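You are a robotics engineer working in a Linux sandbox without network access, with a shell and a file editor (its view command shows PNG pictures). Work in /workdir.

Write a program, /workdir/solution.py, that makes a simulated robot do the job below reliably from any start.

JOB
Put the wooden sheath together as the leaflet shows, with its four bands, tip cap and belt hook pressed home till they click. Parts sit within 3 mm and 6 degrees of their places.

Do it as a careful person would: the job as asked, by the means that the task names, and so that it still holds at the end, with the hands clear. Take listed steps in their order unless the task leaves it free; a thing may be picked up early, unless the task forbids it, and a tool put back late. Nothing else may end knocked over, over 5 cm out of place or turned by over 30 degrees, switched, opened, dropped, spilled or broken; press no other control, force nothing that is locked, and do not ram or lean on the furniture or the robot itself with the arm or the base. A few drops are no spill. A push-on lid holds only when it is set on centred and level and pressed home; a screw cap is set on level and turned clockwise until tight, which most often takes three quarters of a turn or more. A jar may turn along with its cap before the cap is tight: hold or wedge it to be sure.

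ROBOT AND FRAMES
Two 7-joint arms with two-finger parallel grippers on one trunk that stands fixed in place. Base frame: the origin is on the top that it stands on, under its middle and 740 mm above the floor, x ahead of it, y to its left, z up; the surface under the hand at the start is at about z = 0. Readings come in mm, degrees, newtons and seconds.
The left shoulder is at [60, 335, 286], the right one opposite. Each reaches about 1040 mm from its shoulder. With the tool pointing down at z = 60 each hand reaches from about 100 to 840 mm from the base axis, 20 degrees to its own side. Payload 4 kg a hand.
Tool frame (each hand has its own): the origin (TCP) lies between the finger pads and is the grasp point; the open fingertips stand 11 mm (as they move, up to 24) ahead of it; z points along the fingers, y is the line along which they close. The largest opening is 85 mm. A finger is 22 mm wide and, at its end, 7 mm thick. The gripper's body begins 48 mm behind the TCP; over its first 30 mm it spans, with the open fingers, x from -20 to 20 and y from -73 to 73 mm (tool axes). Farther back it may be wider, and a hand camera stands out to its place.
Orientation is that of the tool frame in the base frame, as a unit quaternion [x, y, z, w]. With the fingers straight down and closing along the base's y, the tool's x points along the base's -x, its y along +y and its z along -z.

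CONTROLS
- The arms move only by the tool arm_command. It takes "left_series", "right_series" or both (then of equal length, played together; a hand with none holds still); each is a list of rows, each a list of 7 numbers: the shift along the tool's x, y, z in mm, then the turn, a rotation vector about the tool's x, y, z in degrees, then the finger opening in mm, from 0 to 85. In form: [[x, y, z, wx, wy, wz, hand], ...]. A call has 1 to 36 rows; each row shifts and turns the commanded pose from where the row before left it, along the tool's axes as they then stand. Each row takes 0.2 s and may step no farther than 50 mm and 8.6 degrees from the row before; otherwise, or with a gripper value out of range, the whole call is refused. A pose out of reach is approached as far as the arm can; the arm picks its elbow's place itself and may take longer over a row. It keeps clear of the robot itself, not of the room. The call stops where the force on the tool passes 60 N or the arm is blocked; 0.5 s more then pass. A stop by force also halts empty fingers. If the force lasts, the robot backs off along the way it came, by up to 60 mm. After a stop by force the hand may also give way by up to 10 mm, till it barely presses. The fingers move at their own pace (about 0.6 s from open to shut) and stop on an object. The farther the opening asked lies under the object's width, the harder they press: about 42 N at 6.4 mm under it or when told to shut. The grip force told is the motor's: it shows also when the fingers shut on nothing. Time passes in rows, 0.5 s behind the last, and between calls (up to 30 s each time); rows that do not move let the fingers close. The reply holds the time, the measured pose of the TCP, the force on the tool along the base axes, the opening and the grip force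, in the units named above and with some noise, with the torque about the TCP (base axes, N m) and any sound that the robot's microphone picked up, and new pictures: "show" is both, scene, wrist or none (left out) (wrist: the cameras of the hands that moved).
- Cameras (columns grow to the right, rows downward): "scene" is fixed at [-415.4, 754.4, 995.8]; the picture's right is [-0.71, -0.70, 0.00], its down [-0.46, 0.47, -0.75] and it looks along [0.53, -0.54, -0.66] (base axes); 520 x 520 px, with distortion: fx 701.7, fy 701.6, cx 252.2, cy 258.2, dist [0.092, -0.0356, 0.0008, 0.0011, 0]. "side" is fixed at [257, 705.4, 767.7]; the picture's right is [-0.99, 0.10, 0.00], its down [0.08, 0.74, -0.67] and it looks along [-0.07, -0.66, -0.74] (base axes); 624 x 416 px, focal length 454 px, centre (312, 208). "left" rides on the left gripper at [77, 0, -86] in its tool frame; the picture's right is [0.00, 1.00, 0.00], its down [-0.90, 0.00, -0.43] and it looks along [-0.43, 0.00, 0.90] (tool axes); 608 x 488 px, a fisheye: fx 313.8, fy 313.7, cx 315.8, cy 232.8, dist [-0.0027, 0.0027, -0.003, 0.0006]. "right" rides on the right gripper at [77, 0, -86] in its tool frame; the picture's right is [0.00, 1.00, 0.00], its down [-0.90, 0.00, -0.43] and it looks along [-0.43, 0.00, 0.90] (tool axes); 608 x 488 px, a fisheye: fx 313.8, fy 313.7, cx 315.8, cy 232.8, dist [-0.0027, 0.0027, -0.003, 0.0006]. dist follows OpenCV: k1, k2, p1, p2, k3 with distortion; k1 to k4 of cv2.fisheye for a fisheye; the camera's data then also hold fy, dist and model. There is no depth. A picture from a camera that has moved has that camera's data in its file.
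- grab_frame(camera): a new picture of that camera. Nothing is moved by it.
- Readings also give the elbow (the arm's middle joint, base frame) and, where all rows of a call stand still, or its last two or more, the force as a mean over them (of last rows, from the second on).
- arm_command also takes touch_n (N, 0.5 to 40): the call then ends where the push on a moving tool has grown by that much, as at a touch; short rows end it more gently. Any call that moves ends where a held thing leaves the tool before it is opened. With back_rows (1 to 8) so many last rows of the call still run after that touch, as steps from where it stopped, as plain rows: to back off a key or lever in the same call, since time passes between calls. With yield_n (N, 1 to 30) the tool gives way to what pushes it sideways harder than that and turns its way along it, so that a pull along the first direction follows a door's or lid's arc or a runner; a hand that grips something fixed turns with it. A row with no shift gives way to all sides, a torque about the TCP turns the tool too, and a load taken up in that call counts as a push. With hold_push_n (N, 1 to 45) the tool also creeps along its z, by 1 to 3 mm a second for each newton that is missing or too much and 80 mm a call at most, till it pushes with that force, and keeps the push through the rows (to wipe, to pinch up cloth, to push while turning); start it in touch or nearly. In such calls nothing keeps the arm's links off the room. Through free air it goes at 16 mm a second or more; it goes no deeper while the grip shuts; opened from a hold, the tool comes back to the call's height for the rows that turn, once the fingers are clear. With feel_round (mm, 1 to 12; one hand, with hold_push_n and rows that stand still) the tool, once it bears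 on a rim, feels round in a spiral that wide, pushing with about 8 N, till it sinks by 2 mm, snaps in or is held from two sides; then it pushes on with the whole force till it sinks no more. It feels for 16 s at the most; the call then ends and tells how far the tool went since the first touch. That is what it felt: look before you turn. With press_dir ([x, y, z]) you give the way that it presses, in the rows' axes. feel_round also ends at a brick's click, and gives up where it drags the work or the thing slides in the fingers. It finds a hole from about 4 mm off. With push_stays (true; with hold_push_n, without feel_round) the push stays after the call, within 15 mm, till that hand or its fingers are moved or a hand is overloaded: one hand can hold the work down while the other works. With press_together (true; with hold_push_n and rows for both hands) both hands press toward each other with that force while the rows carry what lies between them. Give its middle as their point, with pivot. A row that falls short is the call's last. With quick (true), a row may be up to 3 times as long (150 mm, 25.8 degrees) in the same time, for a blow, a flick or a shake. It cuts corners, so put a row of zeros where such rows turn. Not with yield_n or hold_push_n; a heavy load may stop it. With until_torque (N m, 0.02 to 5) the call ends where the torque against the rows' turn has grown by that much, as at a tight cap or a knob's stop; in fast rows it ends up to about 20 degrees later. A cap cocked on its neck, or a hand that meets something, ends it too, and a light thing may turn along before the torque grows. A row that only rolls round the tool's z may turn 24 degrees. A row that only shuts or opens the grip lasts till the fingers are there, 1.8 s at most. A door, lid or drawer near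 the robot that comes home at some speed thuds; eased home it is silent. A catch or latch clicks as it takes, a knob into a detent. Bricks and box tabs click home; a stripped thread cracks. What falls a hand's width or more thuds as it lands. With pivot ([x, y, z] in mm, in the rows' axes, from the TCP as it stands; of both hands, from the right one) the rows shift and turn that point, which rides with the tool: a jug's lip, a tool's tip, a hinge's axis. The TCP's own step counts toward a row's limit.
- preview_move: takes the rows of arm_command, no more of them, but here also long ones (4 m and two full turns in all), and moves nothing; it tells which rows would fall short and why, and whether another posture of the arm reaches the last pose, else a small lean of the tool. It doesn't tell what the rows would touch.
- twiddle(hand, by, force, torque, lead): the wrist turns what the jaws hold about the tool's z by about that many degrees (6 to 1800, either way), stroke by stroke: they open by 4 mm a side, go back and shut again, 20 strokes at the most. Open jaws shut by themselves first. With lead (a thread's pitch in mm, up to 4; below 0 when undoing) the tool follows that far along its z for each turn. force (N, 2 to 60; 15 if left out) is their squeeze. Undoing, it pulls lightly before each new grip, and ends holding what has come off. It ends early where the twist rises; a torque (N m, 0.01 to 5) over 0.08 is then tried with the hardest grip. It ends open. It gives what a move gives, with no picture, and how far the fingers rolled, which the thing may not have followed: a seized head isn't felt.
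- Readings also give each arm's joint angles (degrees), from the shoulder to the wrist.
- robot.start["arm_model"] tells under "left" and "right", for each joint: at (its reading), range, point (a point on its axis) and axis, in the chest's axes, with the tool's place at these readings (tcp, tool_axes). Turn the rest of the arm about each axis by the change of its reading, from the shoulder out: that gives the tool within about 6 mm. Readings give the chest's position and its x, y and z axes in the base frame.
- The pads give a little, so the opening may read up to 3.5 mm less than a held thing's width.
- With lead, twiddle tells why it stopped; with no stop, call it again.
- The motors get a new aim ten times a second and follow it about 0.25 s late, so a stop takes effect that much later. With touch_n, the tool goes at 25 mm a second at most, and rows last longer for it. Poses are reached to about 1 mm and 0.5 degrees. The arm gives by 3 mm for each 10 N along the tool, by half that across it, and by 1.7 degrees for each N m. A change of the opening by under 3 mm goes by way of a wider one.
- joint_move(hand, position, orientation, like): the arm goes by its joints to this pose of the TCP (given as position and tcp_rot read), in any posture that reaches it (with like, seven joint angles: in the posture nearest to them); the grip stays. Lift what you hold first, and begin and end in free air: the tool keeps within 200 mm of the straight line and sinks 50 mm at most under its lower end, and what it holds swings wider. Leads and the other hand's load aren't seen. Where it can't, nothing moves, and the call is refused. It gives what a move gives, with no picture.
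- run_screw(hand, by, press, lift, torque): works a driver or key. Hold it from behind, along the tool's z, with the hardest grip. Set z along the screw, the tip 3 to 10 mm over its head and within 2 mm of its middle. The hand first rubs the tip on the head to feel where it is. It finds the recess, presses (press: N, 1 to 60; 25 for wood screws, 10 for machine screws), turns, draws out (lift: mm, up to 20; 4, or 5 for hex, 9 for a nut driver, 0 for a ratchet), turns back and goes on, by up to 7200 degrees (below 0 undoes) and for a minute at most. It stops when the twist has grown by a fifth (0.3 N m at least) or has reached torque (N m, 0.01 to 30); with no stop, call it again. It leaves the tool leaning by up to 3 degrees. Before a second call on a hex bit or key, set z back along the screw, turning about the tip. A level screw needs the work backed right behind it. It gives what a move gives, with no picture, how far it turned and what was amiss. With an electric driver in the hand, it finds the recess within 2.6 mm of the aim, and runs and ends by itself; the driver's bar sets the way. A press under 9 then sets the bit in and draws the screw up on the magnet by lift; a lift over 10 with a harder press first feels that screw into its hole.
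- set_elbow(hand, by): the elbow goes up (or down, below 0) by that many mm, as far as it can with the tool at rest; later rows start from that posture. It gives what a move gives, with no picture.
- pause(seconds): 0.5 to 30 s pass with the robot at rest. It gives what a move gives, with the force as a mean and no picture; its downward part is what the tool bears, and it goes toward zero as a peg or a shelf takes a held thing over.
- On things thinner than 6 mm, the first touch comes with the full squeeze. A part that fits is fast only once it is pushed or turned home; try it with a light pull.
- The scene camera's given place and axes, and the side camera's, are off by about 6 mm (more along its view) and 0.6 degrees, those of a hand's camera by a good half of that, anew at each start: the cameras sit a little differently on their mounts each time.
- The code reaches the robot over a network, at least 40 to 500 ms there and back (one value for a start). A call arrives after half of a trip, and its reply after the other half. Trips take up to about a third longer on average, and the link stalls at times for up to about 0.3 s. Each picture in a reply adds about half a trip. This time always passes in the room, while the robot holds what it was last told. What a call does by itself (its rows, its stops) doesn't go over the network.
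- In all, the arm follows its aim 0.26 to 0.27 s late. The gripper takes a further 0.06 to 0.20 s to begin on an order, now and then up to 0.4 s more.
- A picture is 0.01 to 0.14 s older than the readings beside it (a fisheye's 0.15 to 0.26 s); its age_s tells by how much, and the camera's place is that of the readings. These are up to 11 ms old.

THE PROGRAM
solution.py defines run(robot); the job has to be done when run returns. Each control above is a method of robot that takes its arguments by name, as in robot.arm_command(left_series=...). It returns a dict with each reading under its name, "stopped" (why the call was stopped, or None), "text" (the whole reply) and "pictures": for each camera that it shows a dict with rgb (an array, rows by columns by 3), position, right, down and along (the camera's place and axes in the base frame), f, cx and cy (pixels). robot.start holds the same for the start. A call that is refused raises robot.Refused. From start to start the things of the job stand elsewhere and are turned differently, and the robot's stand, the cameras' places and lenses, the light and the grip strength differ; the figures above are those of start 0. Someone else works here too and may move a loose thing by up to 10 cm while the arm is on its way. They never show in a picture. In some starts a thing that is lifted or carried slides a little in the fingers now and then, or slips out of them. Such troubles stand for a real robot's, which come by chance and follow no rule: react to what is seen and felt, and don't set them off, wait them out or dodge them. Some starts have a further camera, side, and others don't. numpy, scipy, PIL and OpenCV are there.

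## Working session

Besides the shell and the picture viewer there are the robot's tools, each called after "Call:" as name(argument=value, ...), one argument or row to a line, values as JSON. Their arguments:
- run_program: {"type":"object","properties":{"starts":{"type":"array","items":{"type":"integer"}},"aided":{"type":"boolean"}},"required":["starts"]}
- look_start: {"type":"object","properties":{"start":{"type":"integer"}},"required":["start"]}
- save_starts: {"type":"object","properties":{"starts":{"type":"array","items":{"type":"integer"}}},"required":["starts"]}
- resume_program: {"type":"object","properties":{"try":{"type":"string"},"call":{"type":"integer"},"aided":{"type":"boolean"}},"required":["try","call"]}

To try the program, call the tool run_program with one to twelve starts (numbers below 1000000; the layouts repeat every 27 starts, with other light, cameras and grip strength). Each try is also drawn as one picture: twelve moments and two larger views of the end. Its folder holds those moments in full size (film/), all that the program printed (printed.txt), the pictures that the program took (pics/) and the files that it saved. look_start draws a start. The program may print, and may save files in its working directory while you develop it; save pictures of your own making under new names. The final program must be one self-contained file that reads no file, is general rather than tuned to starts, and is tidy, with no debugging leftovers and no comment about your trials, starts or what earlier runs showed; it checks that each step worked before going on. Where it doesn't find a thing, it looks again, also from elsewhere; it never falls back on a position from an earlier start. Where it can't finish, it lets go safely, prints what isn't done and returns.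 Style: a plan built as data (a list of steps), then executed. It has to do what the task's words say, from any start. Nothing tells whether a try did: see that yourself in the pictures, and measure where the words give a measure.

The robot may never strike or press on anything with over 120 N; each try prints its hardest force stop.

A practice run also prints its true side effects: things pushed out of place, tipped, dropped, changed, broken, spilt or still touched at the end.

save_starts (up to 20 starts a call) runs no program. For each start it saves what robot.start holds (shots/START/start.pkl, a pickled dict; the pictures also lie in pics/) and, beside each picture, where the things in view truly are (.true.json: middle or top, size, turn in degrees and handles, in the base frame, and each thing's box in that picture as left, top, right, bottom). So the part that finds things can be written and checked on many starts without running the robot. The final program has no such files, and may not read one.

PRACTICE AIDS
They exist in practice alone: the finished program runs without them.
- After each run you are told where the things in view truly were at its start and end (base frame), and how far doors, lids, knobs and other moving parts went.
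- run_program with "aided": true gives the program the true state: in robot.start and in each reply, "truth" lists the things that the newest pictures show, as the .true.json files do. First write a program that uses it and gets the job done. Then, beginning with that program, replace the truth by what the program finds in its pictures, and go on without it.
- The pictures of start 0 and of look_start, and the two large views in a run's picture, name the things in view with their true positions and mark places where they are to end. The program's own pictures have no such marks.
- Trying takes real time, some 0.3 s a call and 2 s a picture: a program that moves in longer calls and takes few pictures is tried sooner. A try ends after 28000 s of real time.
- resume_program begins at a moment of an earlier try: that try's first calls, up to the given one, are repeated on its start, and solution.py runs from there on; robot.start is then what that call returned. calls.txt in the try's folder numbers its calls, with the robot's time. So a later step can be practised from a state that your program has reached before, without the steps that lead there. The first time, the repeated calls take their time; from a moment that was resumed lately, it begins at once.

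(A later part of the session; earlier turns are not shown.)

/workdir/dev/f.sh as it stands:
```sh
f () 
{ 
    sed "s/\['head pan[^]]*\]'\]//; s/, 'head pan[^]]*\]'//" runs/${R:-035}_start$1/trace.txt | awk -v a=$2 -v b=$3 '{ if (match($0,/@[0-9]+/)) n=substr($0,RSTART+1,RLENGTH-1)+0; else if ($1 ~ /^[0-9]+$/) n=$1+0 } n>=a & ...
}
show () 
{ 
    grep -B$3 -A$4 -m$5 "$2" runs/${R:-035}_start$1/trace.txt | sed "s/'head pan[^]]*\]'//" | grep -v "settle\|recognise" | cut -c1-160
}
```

Call:
run_program(
  starts=[0,2,3,7,14,16,20,1,6,18,24,25],
  aided=true,
)

```text
start 0: the program ran to its end; ended at 1277 s after 781 calls; force stops 0; side effects: none; picture: runs/035_start0/film.png
truly, at the start (base frame, mm): sheath back middle [226.0, 129.0, 6.0], turned -103.0 degrees; carved sheath front middle [353.0, 75.0, 9.0], turned -89.0 degrees; sheath peg middle [38.0, 203.0, 8.0], turned -44.0 degrees; sheath peg middle [145.0, 79.0, 8.0], turned -145.0 degrees; sheath peg middle [244.0, 305.0, 3.0], turned -151.0 degrees; sheath peg middle [215.0, 176.0, 19.0], turned 76.0 degrees; brass band middle [380.0, -199.0, 16.0], turned 70.0 degrees; brass band middle [229.0, -82.0, 15.0], turned -101.0 degrees; brass band middle [100.0, -129.0, 14.0], turned -100.0 degrees; brass band middle [269.0, -124.0, 13.0], turned -116.0 degrees; brass tip cap middle [188.0, -330.0, 12.0], turned 101.0 degrees; belt hook middle [436.0, 366.0, 14.0], turned 112.0 degrees; sheath leaflet middle [564.0, 93.0, 133.0], turned -81.0 degrees
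truly, at the end (base frame, mm): sheath back middle [355.0, 80.0, 7.0], turned -1.0 degrees; carved sheath front middle [355.0, 80.0, 22.0], turned -90.0 degrees; brass band middle [348.0, 167.0, 16.0], turned 0.0 degrees; brass band middle [348.0, 102.0, 15.0], turned -2.0 degrees; brass band middle [348.0, 37.0, 14.0], turned -178.0 degrees; brass band middle [347.0, -23.0, 13.0], turned -1.0 degrees; brass tip cap middle [347.0, -88.0, 12.0], turned 4.0 degrees; belt hook middle [348.0, 201.0, 37.0], turned -90.0 degrees; sheath leaflet middle [564.0, 93.0, 133.0], turned -81.0 degrees
put peg 4 in: no way was found to move the peg
The sheath is put together.
cpu 103 heard snap@418 snap@484 snap@556 snap@606 snap@737 snap@773

start 2: the program ran to its end; ended at 1681 s after 1086 calls; force stops 0; side effects: none; picture: runs/035_start2/film.png
truly, at the start (base frame, mm): sheath back middle [229.0, 141.0, 6.0], turned -103.0 degrees; carved sheath front middle [333.0, 79.0, 9.0], turned -91.0 degrees; sheath peg middle [230.0, 487.0, 8.0], turned -44.0 degrees; sheath peg middle [80.0, 160.0, 8.0], turned 35.0 degrees; sheath peg middle [279.0, 341.0, 8.0], turned -22.0 degrees; sheath peg middle [153.0, 118.0, 8.0], turned -122.0 degrees; brass band middle [346.0, -225.0, 16.0], turned 101.0 degrees; brass band middle [82.0, -99.0, 15.0], turned -71.0 degrees; brass band middle [163.0, -195.0, 14.0], turned -78.0 degrees; brass band middle [282.0, -124.0, 13.0], turned -109.0 degrees; brass tip cap middle [382.0, -315.0, 12.0], turned 89.0 degrees; belt hook middle [369.0, 294.0, 14.0], turned 134.0 degrees; sheath leaflet middle [535.0, -15.0, 133.0], turned -91.0 degrees
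truly, at the end (base frame, mm): sheath back middle [323.0, 102.0, 6.0], turned -31.0 degrees; carved sheath front middle [321.0, 97.0, 28.0], turned -84.0 degrees; sheath peg middle [332.0, 229.0, 14.0], turned -69.0 degrees; brass band middle [346.0, -225.0, 16.0], turned 101.0 degrees; brass band middle [82.0, -99.0, 15.0], turned -71.0 degrees; brass band middle [163.0, -195.0, 14.0], turned -78.0 degrees; brass band middle [282.0, -124.0, 13.0], turned -109.0 degrees; brass tip cap middle [382.0, -315.0, 12.0], turned 89.0 degrees; belt hook middle [369.0, 294.0, 14.0], turned 134.0 degrees
slide band 1 on: the right arm was stopped on its way
slide band 1 on: <lambda>() takes 2 positional arguments but 3 were given
slide band 1 on: <lambda>() takes 2 positional arguments but 3 were given
slide band 1 on: <lambda>() takes 2 positional arguments but 3 were given
slide band 1 on: <lambda>() takes 2 positional arguments but 3 were given
slide band 1 on: <lambda>() takes 2 positional arguments but 3 were given
slide band 1 on: <lambda>() takes 2 positional arguments but 3 were given
slide band 1 on: <lambda>() takes 2 positional arguments but 3 were given
slide band 1 on <lambda>() takes 2 positional arguments but 3 were given ABORT
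cpu 192 heard thud@293

start 3: the program ran to its end; ended at 1497 s after 954 calls; force stops 0; side effects: none; picture: runs/035_start3/film.png
truly, at the start (base frame, mm): sheath back middle [231.0, 85.0, 6.0], turned -106.0 degrees; carved sheath front middle [332.0, 62.0, 9.0], turned -92.0 degrees; sheath peg middle [357.0, 288.0, 8.0], turned -124.0 degrees; sheath peg middle [157.0, 240.0, 8.0], turned 22.0 degrees; sheath peg middle [223.0, 287.0, 8.0], turned 39.0 degrees; sheath peg middle [416.0, 189.0, 8.0], turned -178.0 degrees; brass band middle [349.0, -204.0, 16.0], turned 125.0 degrees; brass band middle [255.0, -166.0, 15.0], turned -81.0 degrees; brass band middle [149.0, -106.0, 14.0], turned -83.0 degrees; brass band middle [337.0, -137.0, 13.0], turned -133.0 degrees; brass tip cap middle [154.0, -315.0, 12.0], turned 98.0 degrees; belt hook middle [142.0, 98.0, 14.0], turned -153.0 degrees; sheath leaflet middle [561.0, 133.0, 133.0], turned -95.0 degrees
truly, at the end (base frame, mm): sheath back middle [381.0, -18.0, 7.0], turned 176.0 degrees; carved sheath front middle [381.0, -18.0, 22.0], turned -90.0 degrees; brass band middle [373.0, 69.0, 16.0], turned 178.0 degrees; brass band middle [373.0, 4.0, 15.0], turned 172.0 degrees; brass band middle [373.0, -61.0, 14.0], turned 1.0 degrees; brass band middle [373.0, -121.0, 13.0], turned 13.0 degrees; brass tip cap middle [373.0, -186.0, 12.0], turned 173.0 degrees; belt hook middle [373.0, 103.0, 37.0], turned -90.0 degrees; sheath leaflet middle [561.0, 133.0, 133.0], turned -95.0 degrees
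lay the front on the pegs: the front did not go in
slide band 3 on: the band 3 is not where it was
slide band 4 on: the band 4 does not sit in the fingers as it should
slide tip cap on: the sheath did not come up
The sheath is put together.
cpu 96 heard snap@458 snap@527 snap@616 snap@719 snap@920 snap@946

start 7: the program ran to its end; ended at 417 s after 141 calls; force stops 0; side effects: none; picture: runs/035_start7/film.png
truly, at the start (base frame, mm): sheath back middle [174.0, -82.0, 6.0], turned -106.0 degrees; carved sheath front middle [269.0, -122.0, 9.0], turned -90.0 degrees; sheath peg middle [251.0, 78.0, 8.0], turned 148.0 degrees; sheath peg middle [260.0, 241.0, 8.0], turned 22.0 degrees; sheath peg middle [334.0, 150.0, 8.0], turned -83.0 degrees; sheath peg middle [99.0, 24.0, 8.0], turned 18.0 degrees; brass band middle [194.0, -383.0, 16.0], turned 92.0 degrees; brass band middle [170.0, -334.0, 15.0], turned -94.0 degrees; brass band middle [126.0, -459.0, 14.0], turned -60.0 degrees; brass band middle [240.0, -338.0, 13.0], turned -138.0 degrees; brass tip cap middle [299.0, -494.0, 12.0], turned 47.0 degrees; belt hook middle [185.0, 295.0, 14.0], turned 37.0 degrees; sheath leaflet middle [482.0, -14.0, 133.0], turned -99.0 degrees
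truly, at the end (base frame, mm): sheath back middle [174.0, -82.0, 6.0], turned -106.0 degrees; carved sheath front middle [269.0, -122.0, 9.0], turned -90.0 degrees; sheath peg middle [251.0, 78.0, 8.0], turned 148.0 degrees; sheath peg middle [260.0, 241.0, 8.0], turned 22.0 degrees; sheath peg middle [334.0, 150.0, 8.0], turned -83.0 degrees; brass band middle [194.0, -383.0, 16.0], turned 92.0 degrees; brass band middle [170.0, -334.0, 15.0], turned -94.0 degrees; brass band middle [126.0, -459.0, 14.0], turned -60.0 degrees; brass band middle [240.0, -338.0, 13.0], turned -138.0 degrees; brass tip cap middle [299.0, -494.0, 12.0], turned 47.0 degrees; belt hook middle [185.0, 295.0, 14.0], turned 37.0 degrees
look the table over: the right hand found no way to its waiting place
look the table over: the right hand found no way to its waiting place
look the table over: the right hand found no way to its waiting place
look the table over: the right hand found no way to its waiting place
look the table over: the right hand found no way to its waiting place
look the table over: the right hand found no way to its waiting place
look the table over: the right hand found no way to its waiting place
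look the table over: the right hand found no way to its waiting place
look the table over the right hand found no way to its waiting place ABORT
cpu 235 heard

start 14: the program ran to its end; ended at 994 s after 709 calls; force stops 0; side effects: none; picture: runs/035_start14/film.png
truly, at the start (base frame, mm): sheath back middle [656.0, 57.0, 6.0], turned 178.0 degrees; carved sheath front middle [582.0, -66.0, 9.0], turned 179.0 degrees; sheath peg middle [556.0, 170.0, 8.0], turned 132.0 degrees; sheath peg middle [663.0, 85.0, 19.0], turned -133.0 degrees; sheath peg middle [916.0, 201.0, 8.0], turned 106.0 degrees; sheath peg middle [890.0, 107.0, 8.0], turned 22.0 degrees; brass band middle [409.0, 58.0, 16.0], turned 25.0 degrees; brass band middle [365.0, 179.0, 15.0], turned -172.0 degrees; brass band middle [276.0, 39.0, 14.0], turned 151.0 degrees; brass band middle [361.0, -81.0, 13.0], turned 132.0 degrees; brass tip cap middle [156.0, 95.0, 12.0], turned -28.0 degrees; belt hook middle [939.0, -61.0, 14.0], turned 131.0 degrees; sheath leaflet middle [577.0, -243.0, 133.0], turned 176.0 degrees
truly, at the end (base frame, mm): sheath back middle [655.0, 56.0, 6.0], turned -103.0 degrees; carved sheath front middle [637.0, 98.0, 20.0], turned -167.0 degrees; sheath peg middle [589.0, 38.0, 12.0], turned 87.0 degrees; sheath peg middle [785.0, 64.0, 12.0], turned 100.0 degrees; sheath peg middle [778.0, 105.0, 12.0], turned 141.0 degrees; brass band middle [409.0, 58.0, 16.0], turned 25.0 degrees; brass band middle [365.0, 179.0, 15.0], turned -172.0 degrees; brass band middle [276.0, 39.0, 14.0], turned 151.0 degrees; brass band middle [361.0, -81.0, 13.0], turned 132.0 degrees; brass tip cap middle [156.0, 95.0, 12.0], turned -28.0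 degrees; belt hook middle [939.0, -61.0, 14.0], turned 131.0 degrees; sheath leaflet middle [577.0, -243.0, 133.0], turned 176.0 degrees
put peg 3 in: the peg is not where it was
put peg 4 in: the left arm was stopped on its way
lay the front on the pegs: the left arm was stopped on its way
lay the front on the pegs: a peg does not stand in its hole
put peg 4 in: the peg is not where it was
put peg 4 in: no way was found to move the peg
make room: the fingers met something on their way to the back
put peg 4 in: no way was found to move the peg
make room: the fingers met something on their way to the back
put peg 4 in: no way was found to move the peg
make room: the fingers met something on their way to the back
put peg 4 in no way was found to move the peg ABORT
cpu 158 heard

start 16: the program ran to its end; ended at 1031 s after 700 calls; force stops 0; side effects: none; picture: runs/035_start16/film.png
truly, at the start (base frame, mm): sheath back middle [673.0, 76.0, 6.0], turned 166.0 degrees; carved sheath front middle [571.0, -46.0, 9.0], turned 175.0 degrees; sheath peg middle [943.0, 36.0, 8.0], turned 115.0 degrees; sheath peg middle [624.0, 84.0, 19.0], turned 176.0 degrees; sheath peg middle [714.0, 77.0, 19.0], turned -157.0 degrees; brass band middle [278.0, 5.0, 16.0], turned 36.0 degrees; brass band middle [343.0, 62.0, 15.0], turned 166.0 degrees; brass band middle [345.0, 166.0, 14.0], turned 149.0 degrees; brass band middle [348.0, -68.0, 13.0], turned 142.0 degrees; brass tip cap middle [191.0, 160.0, 12.0], turned -32.0 degrees; belt hook middle [608.0, 37.0, 14.0], turned 164.0 degrees; sheath leaflet middle [510.0, -237.0, 133.0], turned 177.0 degrees
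truly, at the end (base frame, mm): sheath back middle [521.0, 192.0, 7.0], turned 13.0 degrees; carved sheath front middle [520.0, 193.0, 22.0], turned -80.0 degrees; sheath peg middle [511.0, 322.0, 14.0], turned -144.0 degrees; brass band middle [498.0, 276.0, 16.0], turned 13.0 degrees; brass band middle [509.0, 212.0, 15.0], turned -171.0 degrees; brass band middle [521.0, 148.0, 14.0], turned 14.0 degrees; brass band middle [531.0, 89.0, 13.0], turned 11.0 degrees; brass tip cap middle [542.0, 25.0, 12.0], turned -180.0 degrees; belt hook middle [492.0, 310.0, 37.0], turned -80.0 degrees; sheath leaflet middle [510.0, -237.0, 133.0], turned 177.0 degrees
The sheath is put together.
cpu 74 heard snap@407 snap@467 snap@527 snap@590 snap@660 snap@692

start 20: the program ran to its end; ended at 1480 s after 965 calls; force stops 0; side effects: none; picture: runs/035_start20/film.png
truly, at the start (base frame, mm): sheath back middle [374.0, -73.0, 6.0], turned -12.0 degrees; carved sheath front middle [393.0, 24.0, 9.0], turned -2.0 degrees; sheath peg middle [371.0, -214.0, 8.0], turned -27.0 degrees; sheath peg middle [259.0, -100.0, 19.0], turned -155.0 degrees; sheath peg middle [159.0, -78.0, 8.0], turned 31.0 degrees; brass band middle [724.0, 114.0, 16.0], turned -161.0 degrees; brass band middle [642.0, -170.0, 15.0], turned -3.0 degrees; brass band middle [609.0, -74.0, 14.0], turned -26.0 degrees; brass band middle [674.0, -52.0, 13.0], turned -56.0 degrees; brass tip cap middle [768.0, -86.0, 12.0], turned 162.0 degrees; belt hook middle [146.0, -152.0, 14.0], turned -82.0 degrees; sheath leaflet middle [375.0, 221.0, 133.0], turned 9.0 degrees
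truly, at the end (base frame, mm): sheath back middle [482.0, -157.0, 7.0], turned -9.0 degrees; carved sheath front middle [482.0, -157.0, 22.0], turned 69.0 degrees; brass band middle [457.0, -240.0, 16.0], turned -149.0 degrees; brass band middle [481.0, -180.0, 15.0], turned -4.0 degrees; brass band middle [504.0, -119.0, 14.0], turned 151.0 degrees; brass band middle [526.0, -63.0, 13.0], turned 141.0 degrees; brass tip cap middle [550.0, -2.0, 12.0], turned -19.0 degrees; belt hook middle [445.0, -272.0, 37.0], turned 68.0 degrees; sheath leaflet middle [375.0, 221.0, 133.0], turned 9.0 degrees
slide band 1 on: the left arm was stopped on its way
The sheath is put together.
cpu 104 heard snap@612 pop@614 snap@615 snap@688 snap@761 snap@835 snap@926 snap@957

start 1: the program ran to its end; ended at 1346 s after 786 calls; force stops 0; side effects: none; picture: runs/035_start1/film.png
truly, at the start (base frame, mm): sheath back middle [626.0, 72.0, 6.0], turned 165.0 degrees; carved sheath front middle [580.0, -32.0, 9.0], turned 175.0 degrees; sheath peg middle [825.0, 47.0, 8.0], turned -152.0 degrees; sheath peg middle [617.0, 131.0, 8.0], turned -155.0 degrees; sheath peg middle [843.0, -71.0, 8.0], turned 103.0 degrees; sheath peg middle [801.0, 271.0, 8.0], turned -99.0 degrees; brass band middle [313.0, -83.0, 16.0], turned 13.0 degrees; brass band middle [389.0, 159.0, 15.0], turned -160.0 degrees; brass band middle [278.0, 33.0, 14.0], turned 173.0 degrees; brass band middle [386.0, 59.0, 13.0], turned 126.0 degrees; brass tip cap middle [170.0, 109.0, 12.0], turned 25.0 degrees; belt hook middle [693.0, 246.0, 14.0], turned -134.0 degrees; sheath leaflet middle [733.0, -240.0, 133.0], turned -170.0 degrees
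truly, at the end (base frame, mm): sheath back middle [561.0, 74.0, 7.0], turned 123.0 degrees; carved sheath front middle [561.0, 74.0, 22.0], turned 90.0 degrees; brass band middle [568.0, -13.0, 16.0], turned 103.0 degrees; brass band middle [568.0, 52.0, 15.0], turned 88.0 degrees; brass band middle [568.0, 117.0, 14.0], turned 24.0 degrees; brass band middle [568.0, 177.0, 14.0], turned 36.0 degrees; brass tip cap middle [569.0, 242.0, 13.0], turned 3.0 degrees; belt hook middle [569.0, -47.0, 37.0], turned 90.0 degrees; sheath leaflet middle [733.0, -240.0, 133.0], turned -170.0 degrees
The sheath is put together.
cpu 91 heard snap@412 snap@471 snap@593 snap@656 snap@740 snap@775

start 6: the program ran to its end; ended at 1361 s after 839 calls; force stops 0; side effects: none; picture: runs/035_start6/film.png
truly, at the start (base frame, mm): sheath back middle [646.0, 81.0, 6.0], turned 168.0 degrees; carved sheath front middle [583.0, -53.0, 9.0], turned 175.0 degrees; sheath peg middle [570.0, 147.0, 8.0], turned 24.0 degrees; sheath peg middle [738.0, 147.0, 8.0], turned -166.0 degrees; sheath peg middle [832.0, 36.0, 3.0], turned 70.0 degrees; sheath peg middle [818.0, -68.0, 8.0], turned -76.0 degrees; brass band middle [291.0, 8.0, 16.0], turned -29.0 degrees; brass band middle [370.0, 124.0, 15.0], turned 142.0 degrees; brass band middle [256.0, 169.0, 14.0], turned 177.0 degrees; brass band middle [347.0, -76.0, 13.0], turned 97.0 degrees; brass tip cap middle [180.0, 101.0, 12.0], turned 16.0 degrees; belt hook middle [640.0, 200.0, 14.0], turned 53.0 degrees; sheath leaflet middle [545.0, -254.0, 133.0], turned -171.0 degrees
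truly, at the end (base frame, mm): sheath back middle [559.0, 115.0, 7.0], turned -179.0 degrees; carved sheath front middle [559.0, 115.0, 22.0], turned 100.0 degrees; brass band middle [582.0, 32.0, 16.0], turned -179.0 degrees; brass band middle [570.0, 96.0, 15.0], turned 170.0 degrees; brass band middle [558.0, 160.0, 14.0], turned 16.0 degrees; brass band middle [548.0, 219.0, 13.0], turned 13.0 degrees; brass tip cap middle [536.0, 283.0, 12.0], turned 11.0 degrees; belt hook middle [587.0, -3.0, 37.0], turned 100.0 degrees; sheath leaflet middle [545.0, -254.0, 133.0], turned -171.0 degrees
put peg 4 in: no way was found to move the peg
The sheath is put together.
cpu 96 heard snap@434 pop@436 snap@477 snap@555 snap@636 snap@720 snap@799 snap@830

start 18: the program ran to its end; ended at 1714 s after 1081 calls; force stops 0; side effects: none; picture: runs/035_start18/film.png
truly, at the start (base frame, mm): sheath back middle [223.0, -23.0, 6.0], turned -104.0 degrees; carved sheath front middle [342.0, -41.0, 9.0], turned -96.0 degrees; sheath peg middle [383.0, 157.0, 8.0], turned 2.0 degrees; sheath peg middle [153.0, -86.0, 8.0], turned 88.0 degrees; sheath peg middle [227.0, 153.0, 3.0], turned -13.0 degrees; sheath peg middle [254.0, 78.0, 8.0], turned 160.0 degrees; brass band middle [359.0, -387.0, 16.0], turned 108.0 degrees; brass band middle [84.0, -214.0, 15.0], turned -60.0 degrees; brass band middle [159.0, -277.0, 14.0], turned -118.0 degrees; brass band middle [339.0, -296.0, 13.0], turned -107.0 degrees; brass tip cap middle [295.0, -442.0, 12.0], turned 113.0 degrees; belt hook middle [126.0, 32.0, 14.0], turned 149.0 degrees; sheath leaflet middle [545.0, -121.0, 133.0], turned -93.0 degrees
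truly, at the end (base frame, mm): sheath back middle [355.0, -63.0, 7.0], turned -166.0 degrees; carved sheath front middle [355.0, -63.0, 22.0], turned -91.0 degrees; brass band middle [349.0, 23.0, 16.0], turned -154.0 degrees; brass band middle [348.0, -42.0, 15.0], turned -25.0 degrees; brass band middle [347.0, -107.0, 14.0], turned -9.0 degrees; brass band middle [347.0, -167.0, 13.0], turned -176.0 degrees; brass tip cap middle [346.0, -232.0, 12.0], turned -3.0 degrees; belt hook middle [349.0, 58.0, 37.0], turned -91.0 degrees; sheath leaflet middle [545.0, -121.0, 133.0], turned -93.0 degrees
put peg 4 in: no way was found to move the peg
slide band 2 on: the left arm was stopped on its way
put the belt hook in ABORT by time
cpu 102 heard snap@474 pop@475 snap@517 pop@518 snap@557 pop@558 snap@596 pop@597 snap@635 pop@638 snap@679 pop@680 snap@703 snap@841 snap@919 snap@973 snap@1044 snap@1079

start 24: the program ran to its end; ended at 1730 s after 1041 calls; force stops 0; side effects: none; picture: runs/035_start24/film.png
truly, at the start (base frame, mm): sheath back middle [233.0, 5.0, 6.0], turned -105.0 degrees; carved sheath front middle [324.0, -23.0, 9.0], turned -90.0 degrees; sheath peg middle [269.0, 226.0, 8.0], turned 166.0 degrees; sheath peg middle [326.0, 240.0, 8.0], turned 36.0 degrees; sheath peg middle [157.0, 49.0, 8.0], turned -166.0 degrees; sheath peg middle [117.0, 106.0, 8.0], turned 77.0 degrees; brass band middle [192.0, -358.0, 16.0], turned 88.0 degrees; brass band middle [96.0, -157.0, 15.0], turned -70.0 degrees; brass band middle [239.0, -275.0, 14.0], turned -82.0 degrees; brass band middle [299.0, -234.0, 13.0], turned -128.0 degrees; brass tip cap middle [263.0, -422.0, 12.0], turned 91.0 degrees; belt hook middle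 [335.0, 380.0, 14.0], turned 170.0 degrees; sheath leaflet middle [554.0, 38.0, 133.0], turned -108.0 degrees
truly, at the end (base frame, mm): sheath back middle [337.0, 62.0, 7.0], turned 179.0 degrees; carved sheath front middle [338.0, 62.0, 22.0], turned -91.0 degrees; brass band middle [331.0, 148.0, 16.0], turned 0.0 degrees; brass band middle [330.0, 83.0, 15.0], turned 0.0 degrees; brass band middle [329.0, 18.0, 14.0], turned -3.0 degrees; brass band middle [328.0, -42.0, 13.0], turned 178.0 degrees; brass tip cap middle [263.0, -422.0, 12.0], turned 91.0 degrees; belt hook middle [335.0, 380.0, 14.0], turned 170.0 degrees; sheath leaflet middle [554.0, 38.0, 133.0], turned -108.0 degrees
slide band 3 on: the band 3 is not where it was
slide band 4 on ABORT by time
cpu 98 heard snap@384 pop@386 snap@420 pop@421 snap@459 pop@460 snap@816 snap@888 snap@986 snap@1036

start 25: the program ran to its end; ended at 1116 s after 572 calls; force stops 0; side effects: none; picture: runs/035_start25/film.png
truly, at the start (base frame, mm): sheath back middle [237.0, -2.0, 6.0], turned -103.0 degrees; carved sheath front middle [340.0, -17.0, 9.0], turned -91.0 degrees; sheath peg middle [161.0, -10.0, 8.0], turned -77.0 degrees; sheath peg middle [163.0, -40.0, 8.0], turned 44.0 degrees; sheath peg middle [241.0, -2.0, 19.0], turned 169.0 degrees; brass band middle [327.0, -377.0, 16.0], turned 71.0 degrees; brass band middle [209.0, -247.0, 15.0], turned -62.0 degrees; brass band middle [158.0, -356.0, 14.0], turned -76.0 degrees; brass band middle [351.0, -265.0, 13.0], turned -144.0 degrees; brass tip cap middle [197.0, -421.0, 12.0], turned 97.0 degrees; belt hook middle [261.0, 315.0, 14.0], turned 113.0 degrees; sheath leaflet middle [503.0, 58.0, 133.0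], turned -92.0 degrees
truly, at the end (base frame, mm): sheath back middle [237.0, -1.0, 6.0], turned -98.0 degrees; carved sheath front middle [340.0, -17.0, 9.0], turned -91.0 degrees; sheath peg middle [299.0, 289.0, 8.0], turned -5.0 degrees; brass band middle [327.0, -377.0, 16.0], turned 71.0 degrees; brass band middle [209.0, -247.0, 15.0], turned -62.0 degrees; brass band middle [158.0, -356.0, 14.0], turned -76.0 degrees; brass band middle [351.0, -265.0, 13.0], turned -144.0 degrees; brass tip cap middle [197.0, -421.0, 12.0], turned 97.0 degrees; belt hook middle [261.0, 315.0, 14.0], turned 113.0 degrees; sheath leaflet middle [503.0, 58.0, 133.0], turned -92.0 degrees
put peg 4 in: the fingers met something on their way to the peg
put peg 4 in: the fingers met something on their way to the peg
put peg 4 in: the fingers met something on their way to the peg
put peg 4 in: no way was found to move the peg
put peg 4 in: the peg is not where it was
put peg 4 in: the peg is not where it was
put peg 4 in: the fingers met something on their way to the peg
put peg 4 in: no way was found to move the peg
put peg 4 in the peg is not where it was ABORT
cpu 217 heard
```

```bash
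cd /workdir; source dev/f.sh; f 18 465 720 | grep -v "settle\|preview\|recognise" | cut -c1-150 | head -90
```

```text
  push_home @465 
  slide_along @465 [181.0  -0.1  13.8] -> 81.5 14.2
      466 r [355.1 -70.6  24.7] F [-0.9 -0.9  0.9] T [-4 -1  3] w 57.5 touch ['row 9 (right hand): force']
      467 r [352.3 -75.4  25.1] F [-0.2  0.6 -3.5] T [-4  4 -1] w 57.5  
      468 r [352.0 -10.8  26.5] F [0.4 1.2 0.2] T [-1  0 -2] w 57.5 touch ['row 14 (right hand): force']
      469 r [352.5 -15.9  26.6] F [-0.8  1.5 -3.7] T [-6  0 -8] w 57.5  
      470 r [353.5  -8.4  27.3] F [-2.5 -2.7 -6.7] T [-12  -9   8] w 57.5 touch 
  shove @470 6 from [82.9  0.1 13.5]
      471 r [353.6  -8.3  27.3] F [-1.7 -2.0 -6.2] T [-17  -8   6] w 57.5  
      472 r [352.7  -8.3  24.8] F [-1.6 -0.3 -0.5] T [-2 -2  6] w 57.5  
      473 r [352.3  -9.4  25.2] F [-0.7  0.2 -0.5] T [-1 -1 -4] w 57.5  
      474 r [352.4  -2.6  24.6] F [ 0.7 -1.2  0.3] T [-10  -2  -7] w 57.5 touch ['heard: snap', 'row 14 (right hand): force']
  let_go @474 right F [ 0.7 -1.2  0.3]
      475 r [351.6  -2.8  24.8] F [ 0.0 -0.1  0.1] T [ 0  2 -2] w 69.7  ['heard: pop']
  lay_down @475 
      476 l [352.2  41.0  26.2] F [ 0.4 -0.6 -0.9] T [15  4  2] w 57.1 touch 
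      477 l [352.0  41.3  26.2] F [-0.1 -0.4 -0.1] T [4 1 1] w 57.1 touch 
  let_go @477 left F [-0.1 -0.4 -0.1]
== press band 1 home @479 t=739 cpu=71
    fit#37 confirm sheath support 0.89 d [-1.4 -0.9  0.0] [-0.0  0.0 -0.6] at [359.7 -77.4  16.5] -89.94 T [360 -78  21] -90 0
    home [0, 0, 0, 0, 0]    seats [1.5]
  take @486 sheath left lean 25 w58 open 74 cost 0.7 at [352.3  42.8  25.3] yaw -90
    fit#38 confirm sheath support 0.55 d [ 0.0 -0.4  0.0] [-0.0  0.0 -0.1] at [359.3 -77.4  16.5] -90.08 T [360 -78  21] -90 0
      494 l [353.4  43.8  44.4] F [0.7 0.7 0.0] T [1 2 0] w 74.1 touch 
      496 l [352.7  43.7  27.0] F [ 0.1 -0.3 -0.1] T [ 4  6 -4] w 74.1 touch 
      503 r [352.3  -7.4  41.2] F [ 0.3 -0.2 -0.8] T [-1  2 -2] w 74.3 touch 
      505 r [351.9  -5.8  25.9] F [-1.0 -0.1  0.3] T [ 1 -3 -1] w 74.3 touch 
  push_home @509 
  shove @509 6 from [79.6 -0.2 14.2]
      510 r [351.0  -5.4  25.3] F [ 0.9 -0.3 -2.3] T [-5  2  1] w 57.6  
      511 r [352.2  -5.7  24.9] F [-0.2  0.1 -0.0] T [-2 -1  2] w 57.6  
      512 r [353.1  -2.0  24.5] F [-0.5 -1.4 -0.3] T [ 4 -4  1] w 57.6 touch ['row 9 (right hand): force']
  shove @512 -3 from [78.6  0.5 14.0]
      513 r [352.9  -2.0  24.5] F [-0.1 -1.8 -0.0] T [-6  0  0] w 57.6  
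      514 r [352.2  -3.5  24.7] F [ 0.2  0.1 -0.2] T [ 4  0 -1] w 57.6  
      515 r [352.1  -9.3  24.5] F [0.9 0.3 0.1] T [-1 -2  2] w 57.6 touch 
  shove @515 9 from [85.7 -0.4 14.1]
      516 r [352.1  -9.3  24.5] F [-0.1 -0.2 -0.1] T [-1  0 -1] w 57.6  
      517 r [352.7   1.7  24.3] F [ 0.3 -1.4  0.8] T [ 3 -6 -9] w 57.6 touch ['heard: snap', 'row 23 (right hand): force']
  let_go @517 right F [ 0.3 -1.4  0.8]
      518 r [352.0   1.3  24.1] F [ 0.3 -0.2  0.1] T [-1 -3  1] w 70.1  ['heard: pop']
  lay_down @518 
      519 l [352.4  41.4  25.7] F [-0.4  0.3 -1.6] T [9 1 0] w 57.1 touch 
      520 l [352.1  41.8  25.0] F [ 0.8 -1.9  4.2] T [-5 -2  2] w 57.1 touch 
  let_go @520 left F [ 0.8 -1.9  4.2]
== press band 1 home @522 t=812 cpu=72
    fit#39 confirm sheath support 0.88 d [ 0.1  0.4 -0.0] [-0.0  0.0  0.2] at [359.6 -78.0  16.5] -89.83 T [360 -78  21] -90 0
    home [0, 0, 0, 0, 0]    seats [1.5]
  take @529 sheath left lean 25 w58 open 74 cost 0.7 at [352.0  42.2  25.3] yaw -90
    fit#40 confirm sheath support 0.60 d [ 0.0 -0.1  0.0] [-0.0  0.0 -0.2] at [359.4 -78.0  16.5] -90.00 T [360 -78  21] -90 0
      537 l [348.8  43.1  40.7] F [ 0.3  0.9 -1.0] T [-1  3  1] w 73.7 touch 
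      540 l [352.9  43.0  27.5] F [ 0.4 -0.2  0.5] T [4 5 0] w 73.7 touch 
      547 r [351.9  -5.6  39.4] F [-0.2 -0.2  0.2] T [-1  4  2] w 74.2 touch 
      549 r [352.6  -5.6  25.5] F [ 0.3 -0.3  0.0] T [-1 -2  2] w 74.2 touch 
  push_home @555 
  shove @555 6 from [79.6  0.3 13.7]
      556 r [352.4  -5.8  25.1] F [ 0.4 -0.2  0.3] T [1 0 3] w 58.1  
      557 r [353.0  -1.7  26.0] F [ 1.1 -1.4 -3.0] T [18 -2 -8] w 58.1 touch ['heard: snap', 'row 10 (right hand): force']
  let_go @557 right F [ 1.1 -1.4 -3.0]
      558 r [351.7  -1.8  25.9] F [ 0.3 -0.2 -0.4] T [ 0  0 -2] w 70.2  ['heard: pop']
  lay_down @558 
      559 l [352.3  41.7  25.1] F [ 0.1 -0.1  0.7] T [10 -3  1] w 57.0 touch 
      560 l [352.4  41.9  24.9] F [-1.5 -1.0  2.5] T [ 7  1 -7] w 57.0 touch 
  let_go @560 left F [-1.5 -1.0  2.5]
== press band 1 home @562 t=875 cpu=73
    fit#41 confirm sheath support 0.90 d [-0.4  0.5  0.0] [-0.0  0.0  0.1] at [360.1 -77.6  16.5] -89.93 T [360 -78  21] -90 0
    home [0, 0, 0, 0, 0]    seats [1.0]
  take @569 sheath left lean 25 w58 open 74 cost 0.7 at [352.7  42.5  25.3] yaw -90
    fit#42 confirm sheath support 0.59 d [ 0.0 -0.3  0.0] [-0.0  0.0 -0.1] at [359.8 -77.6  16.5] -90.05 T [360 -78  21] -90 0
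      577 l [350.5  43.6  41.5] F [-1.0  0.1 -0.5] T [ 0 -2  2] w 73.3 touch 
      581 l [353.2  43.2  26.2] F [-0.6  0.0 -0.3] T [2 3 2] w 73.3 touch 
      587 r [351.1  -4.4  39.8] F [ 0.4 -0.2  0.2] T [2 1 2] w 74.1 touch 
      589 r [350.9  -6.4  25.9] F [-0.5 -1.1 -0.4] T [ 3 -2  0] w 74.1 touch 
  push_home @593 
  shove @593 6 from [78.2  0.5 14.3]
      594 r [351.9  -5.6  25.9] F [-1.3 -2.3 -2.8] T [-3 -1  2] w 57.5  
      595 r [351.1  -7.0  24.5] F [ 0.7 -0.9  0.8] T [ 4 -1 -1] w 57.5  
      596 r [351.4  -3.6  24.2] F [ 0.5 -1.6 -0.1] T [ 7 -5 -1] w 57.5 touch ['heard: snap', 'row 10 (right hand): force']
  let_go @596 right F [ 0.5 -1.6 -0.1]
      597 r [350.1  -3.6  23.5] F [-0.1 -0.2  0.1] T [ 0 -2  2] w 70.0  ['heard: pop']
  lay_down @597 
      598 l [352.1  42.6  25.4] F [-0.2  1.7  0.3] T [7 4 2] w 57.4 touch 
      599 l [352.2  42.6  25.4] F [-0.2 -0.4 -0.4] T [-1 -3 -9] w 57.4 touch 
  let_go @599 left F [-0.2 -0.4 -0.4]
== press band 1 home @601 t=937 cpu=74
    fit#43 confirm sheath support 0.88 d [ 0.0  0.7 -0.0] [-0.0  0.0  0.2] at [359.6 -77.5  16.5] -90.10 T [360 -78  21] -90 0
    home [0, 0, 0, 0, 0]    seats [0.5]
  take @608 sheath left lean 25 w58 open 74 cost 0.7 at [352.6  42.7  25.3] yaw -90
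    fit#44 confirm sheath support 0.57 d [0.0 0.1 0.0] [ 0.0  0.0 -0.2] at [359.8 -77.5  16.5] -90.26 T [360 -78  21] -90 0
      616 l [351.7  42.1  38.2] F [ 0.0  0.9 -0.4] T [-1  1  2] w 73.2 touch 
```

```bash
cd /workdir && cat /tmp/k1.txt /tmp/k2.txt | grep -v " OK .*\[\] *$" | cut -c1-330
```

```text
27 0 OK  77s rows 2588 takes 6 1 1 7 1 2 2 2 2 1 worst 2.8 ['put peg 4 in: no way was found to move the peg']  belt hook@[371, 418, 13] peg@[127, 168, 8] peg@[183, 93, 8]
34 7 OK  147s rows 2788 takes 4 0 1 7 2 2 2 3 2 1 worst 3.3 ['slide band 2 on: no way was found to move the band 2']  front@[306, -158, 9] band 4@[201, -304, 13] back@[123, -92, 6]
36 9 OK  107s rows 2511 takes 5 1 1 7 1 1 1 1 2 1 worst 3.5 ['put peg 4 in: no way was found to move the peg']  front@[662, 15, 9] tip cap@[177, 110, 12] peg@[710, 59, 8]
40 13 OK  29s rows 2260 takes 4 1 1 7 1 2 2 2 1 1 worst 2.5 ['put peg 1 in: no way was found to move the peg']  band 1@[405, -330, 15] band 2@[245, -257, 15] back@[196, 1, 6]
42 15 OK  36s rows 2408 takes 4 1 1 7 1 2 2 2 1 1 worst 1.8 ['put peg 4 in: no way was found to move the peg']  back@[162, 2, 6] band 2@[125, -190, 15] band 1@[428, -368, 16]
43 16 FAIL 12s rows 523 takes 3 0 0 0 0 0 0 0 0 0 worst 1.7 ['put peg 4 in: no way was found to move the peg', 'nudged peg [984.   2.   8.] [ 0. -1.  0.]', 'nudged peg [984. -33.   8.] [ 0. -1.  0.]', 'nudged peg [1002.  -64.    8.] [ 0.5 -0.9  0. ]', 'Not done: put peg 4 in, lay the front on the pegs, slide ban']  peg@[984, 37,
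45 18 OK  43s rows 2334 takes 5 1 1 7 1 2 2 1 1 1 worst 2.8 ['put peg 4 in: no way was found to move the peg']  peg@[185, -44, 8] peg@[470, 154, 8] band 2@[86, -190, 15]
54 0 OK  76s rows 2576 takes 6 1 1 7 1 2 2 2 2 1 worst 1.2 ['put peg 4 in: no way was found to move the peg']  peg@[92, 187, 8] belt hook@[458, 343, 13] peg@[133, 202, 8]
56 2 OK  50s rows 2380 takes 4 1 1 7 2 2 2 1 1 1 worst 2.5 ['put peg 1 in: no way was found to move the peg']  band 1@[382, -210, 16] peg@[313, 319, 8] back@[193, 174, 6]
60 6 OK  67s rows 2552 takes 4 1 1 7 1 2 2 2 2 1 worst 3.7 ['put peg 4 in: no way was found to move the peg']  peg@[787, -10, 8] peg@[837, -57, 8] back@[618, 128, 6]
63 9 OK  36s rows 2465 takes 5 1 1 7 1 1 1 1 2 1 worst 1.9 ['put peg 4 in: no way was found to move the peg']  band 4@[372, -47, 13] peg@[867, 240, 8] tip cap@[197, 169, 12]
67 13 OK  32s rows 2287 takes 4 0 2 7 1 2 2 2 1 1 worst 3.3 ['put peg 3 in: no way was found to move the peg']  peg@[296, 272, 8] front@[344, 63, 9] peg@[206, 90, 8]
70 16 FAIL 18s rows 699 takes 3 0 0 0 0 0 0 0 0 0 worst 0.9 ['put peg 4 in: no way was found to move the peg', 'nudged peg [975.  23.   8.] [-0. -1. -0.]', 'nudged peg [975. -12.   8.] [ 0. -1.  0.]', 'nudged peg [975. -47.   8.] [ 0. -1.  0.]', 'nudged peg [975. -12.   8.] [0. 1. 0.]', 'Not done: put peg 4 in, lay the front on 
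72 18 OK  39s rows 2221 takes 4 1 1 7 1 2 2 1 1 1 worst 1.6 ['put peg 1 in: no way was found to move the peg']  back@[257, -19, 6] band 2@[162, -168, 15] peg@[296, 114, 8]
27 0 OK  92s rows 2978 takes 6 1 1 8 1 2 2 2 2 2 worst 2.8 ['put peg 4 in: no way was found to move the peg', 'put the belt hook in: no way was found to move the belt hook', 'nudged belt hook [371. 379.   9.] [-0. -1. -0.]', 'nudged belt hook [371. 344.   9.] [ 0. -1. -0.]', 'nudged belt hook [371. 309.   9.] [ 0. -1. -0.]', 'nu
29 2 FAIL 349s rows 991 takes 11 1 0 0 0 0 0 0 0 0 worst 3.5 ['put peg 1 in: no way was found to move the peg', 'put peg 4 in: the right hand found no free way', 'Not done: put peg 4 in, lay the front on the pegs, slide ban']  tip cap@[377, -186, 17] peg@[396, 8, 3] back@[174, 99, 6]
31 4 OK  123s rows 2832 takes 5 0 1 7 2 2 4 2 1 1 worst 3.8 ['slide band 3 on: the right hand found no free way']  band 3@[396, -7, 14] peg@[357, 223, 3] back@[143, 27, 6]
35 8 OK  69s rows 3177 takes 5 0 1 7 2 2 2 2 3 3 worst 3.4 ['put the belt hook in: no way was found to move the belt hook', 'make room: the right hand found no free way', 'nudged belt hook [  74. -146.   13.] [0.9 0.5 0. ]', 'nudged belt hook [ 109. -146.   13.] [1. 0. 0.]', 'nudged belt hook [ 139. -129.   13.] [0.9 0.5 0. ]', 
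36 9 OK  37s rows 2545 takes 5 1 1 7 1 1 1 1 2 1 worst 3.3 ['put peg 3 in: no way was found to move the peg']  front@[630, -36, 9] tip cap@[201, 140, 17] peg@[728, 27, 3]
42 15 FAIL 35s rows 763 takes 4 1 1 0 0 0 0 0 0 0 worst 0.9 ['put peg 4 in: no way was found to move the peg', 'slide band 1 on: no place was found where both hands can wor', 'Not done: slide band 1 on, press band 1 home, slide band 2 o']  back@[162, 2, 6] band 2@[395, -7, 26] band 1@[404, -187, 7]
44 17 OK  51s rows 2529 takes 5 0 2 7 2 2 2 1 1 1 worst 1.5 ['put peg 4 in: no way was found to move the peg']  peg@[379, 3, 3] front@[361, -60, 9] band 3@[340, -324, 7]
45 18 OK  55s rows 2357 takes 5 1 1 7 1 3 2 1 1 1 worst 1.8 ['put peg 4 in: no way was found to move the peg']  peg@[144, -80, 8] peg@[395, 36, 8] band 2@[183, -219, 7]
46 19 FAIL 10s rows 616 takes 4 0 1 0 0 0 0 0 0 0 worst 0.8 ['slide band 1 on: no place was found where both hands can wor', 'Not done: slide band 1 on, press band 1 home, slide band 2 o']  back@[242, 3, 6] band 3@[367, -58, 23] belt hook@[360, 41, 13]
51 24 OK  77s rows 2685 takes 4 0 1 7 2 2 3 3 1 1 worst 3.4 ['slide band 4 on: the left hand found no free way']  peg@[352, 19, 8] band 3@[195, -250, 23] band 4@[392, -11, 7]
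54 0 OK  108s rows 2921 takes 9 2 1 7 1 2 2 2 2 1 worst 2.0 ['put peg 2 in: no way was found to move the peg', 'put peg 4 in: no way was found to move the peg']  peg@[298, 62, 3] belt hook@[422, 379, 13] peg@[257, 64, 3]
58 4 FAIL 174s rows 956 takes 11 0 0 0 0 0 0 0 0 0 worst 0.8 ['put peg 4 in: the left hand found no free way', 'Not done: put peg 4 in, lay the front on the pegs, slide ban']  peg@[136, 38, 8] belt hook@[174, 240, 13] peg@[376, 24, 3]
60 6 OK  88s rows 2705 takes 6 1 1 7 1 2 2 2 2 1 worst 1.2 ['put peg 2 in: no way was found to move the peg']  peg@[412, 0, 8] peg@[400, 0, 3] back@[631, 115, 6]
61 7 FAIL 45s rows 954 takes 6 1 1 0 0 0 0 0 0 0 worst 3.3 ['put peg 4 in: no way was found to move the peg', 'slide band 1 on: no place was found where both hands can wor', 'Not done: slide band 1 on, press band 1 home, slide band 2 o']  peg@[141, 101, 3] band 3@[309, -135, 7] band 2@[164, -293, 15]
63 9 OK  59s rows 2747 takes 6 1 1 7 1 2 1 3 2 1 worst 1.9 ['put peg 4 in: no way was found to move the peg']  band 4@[382, -30, 13] peg@[814, 134, 3] tip cap@[345, 30, 17]
64 10 OK  45s rows 2701 takes 4 0 1 7 1 2 2 3 2 3 worst 2.5 ['put the belt hook in: the left hand found no free way']  band 4@[397, -1, 21] peg@[368, 10, 8] band 3@[292, -190, 14]
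67 13 OK  58s rows 2448 takes 6 0 1 7 1 2 2 2 1 1 worst 3.1 ['put peg 4 in: no way was found to move the peg', 'nudged peg [200. -41.   3.] [ 0. -1. -0.]']  peg@[307, 233, 8] front@[326, -15, 9] peg@[200, -6, 3]
70 16 OK  65s rows 2644 takes 7 1 1 7 1 1 2 1 2 1 worst 3.8 ['put peg 3 in: no way was found to move the peg']  peg@[813, 42, 3] peg@[805, 167, 3]
72 18 OK  35s rows 2371 takes 5 1 1 7 1 2 2 1 1 1 worst 3.1 ['put peg 4 in: no way was found to move the peg']  back@[225, 0, 6] band 2@[91, -117, 26] peg@[448, 145, 8]
75 21 FAIL 41s rows 2799 takes 4 0 1 18 1 2 2 0 0 0 worst 2.8 ['slide band 4 on: no way was found to move the band 4', 'Not done: slide band 4 on, press band 4 home, slide tip cap ']  belt hook@[108, -122, 13] band 4@[386, -44, 21] front@[311, -49, 9]
77 23 FAIL 77s rows 2175 takes 4 0 1 6 2 2 2 1 0 0 worst 2.8 ['slide tip cap on: no way was found to move the tip cap', 'make room: the left hand found no free way', 'nudged tip cap [ 187. -255.   17.] [ 0.9 -0.5 -0. ]', 'slide tip cap on: the left hand found no way to its waiting ', 'Not done: slide tip cap on, press tip cap ho
78 24 FAIL 30s rows 773 takes 6 0 1 0 0 0 0 0 0 0 worst 3.5 ['slide band 1 on: no place was found where both hands can wor', 'Not done: slide band 1 on, press band 1 home, slide band 2 o']  band 4@[363, -58, 7] belt hook@[378, 223, 13] peg@[376, -1, 3]
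```

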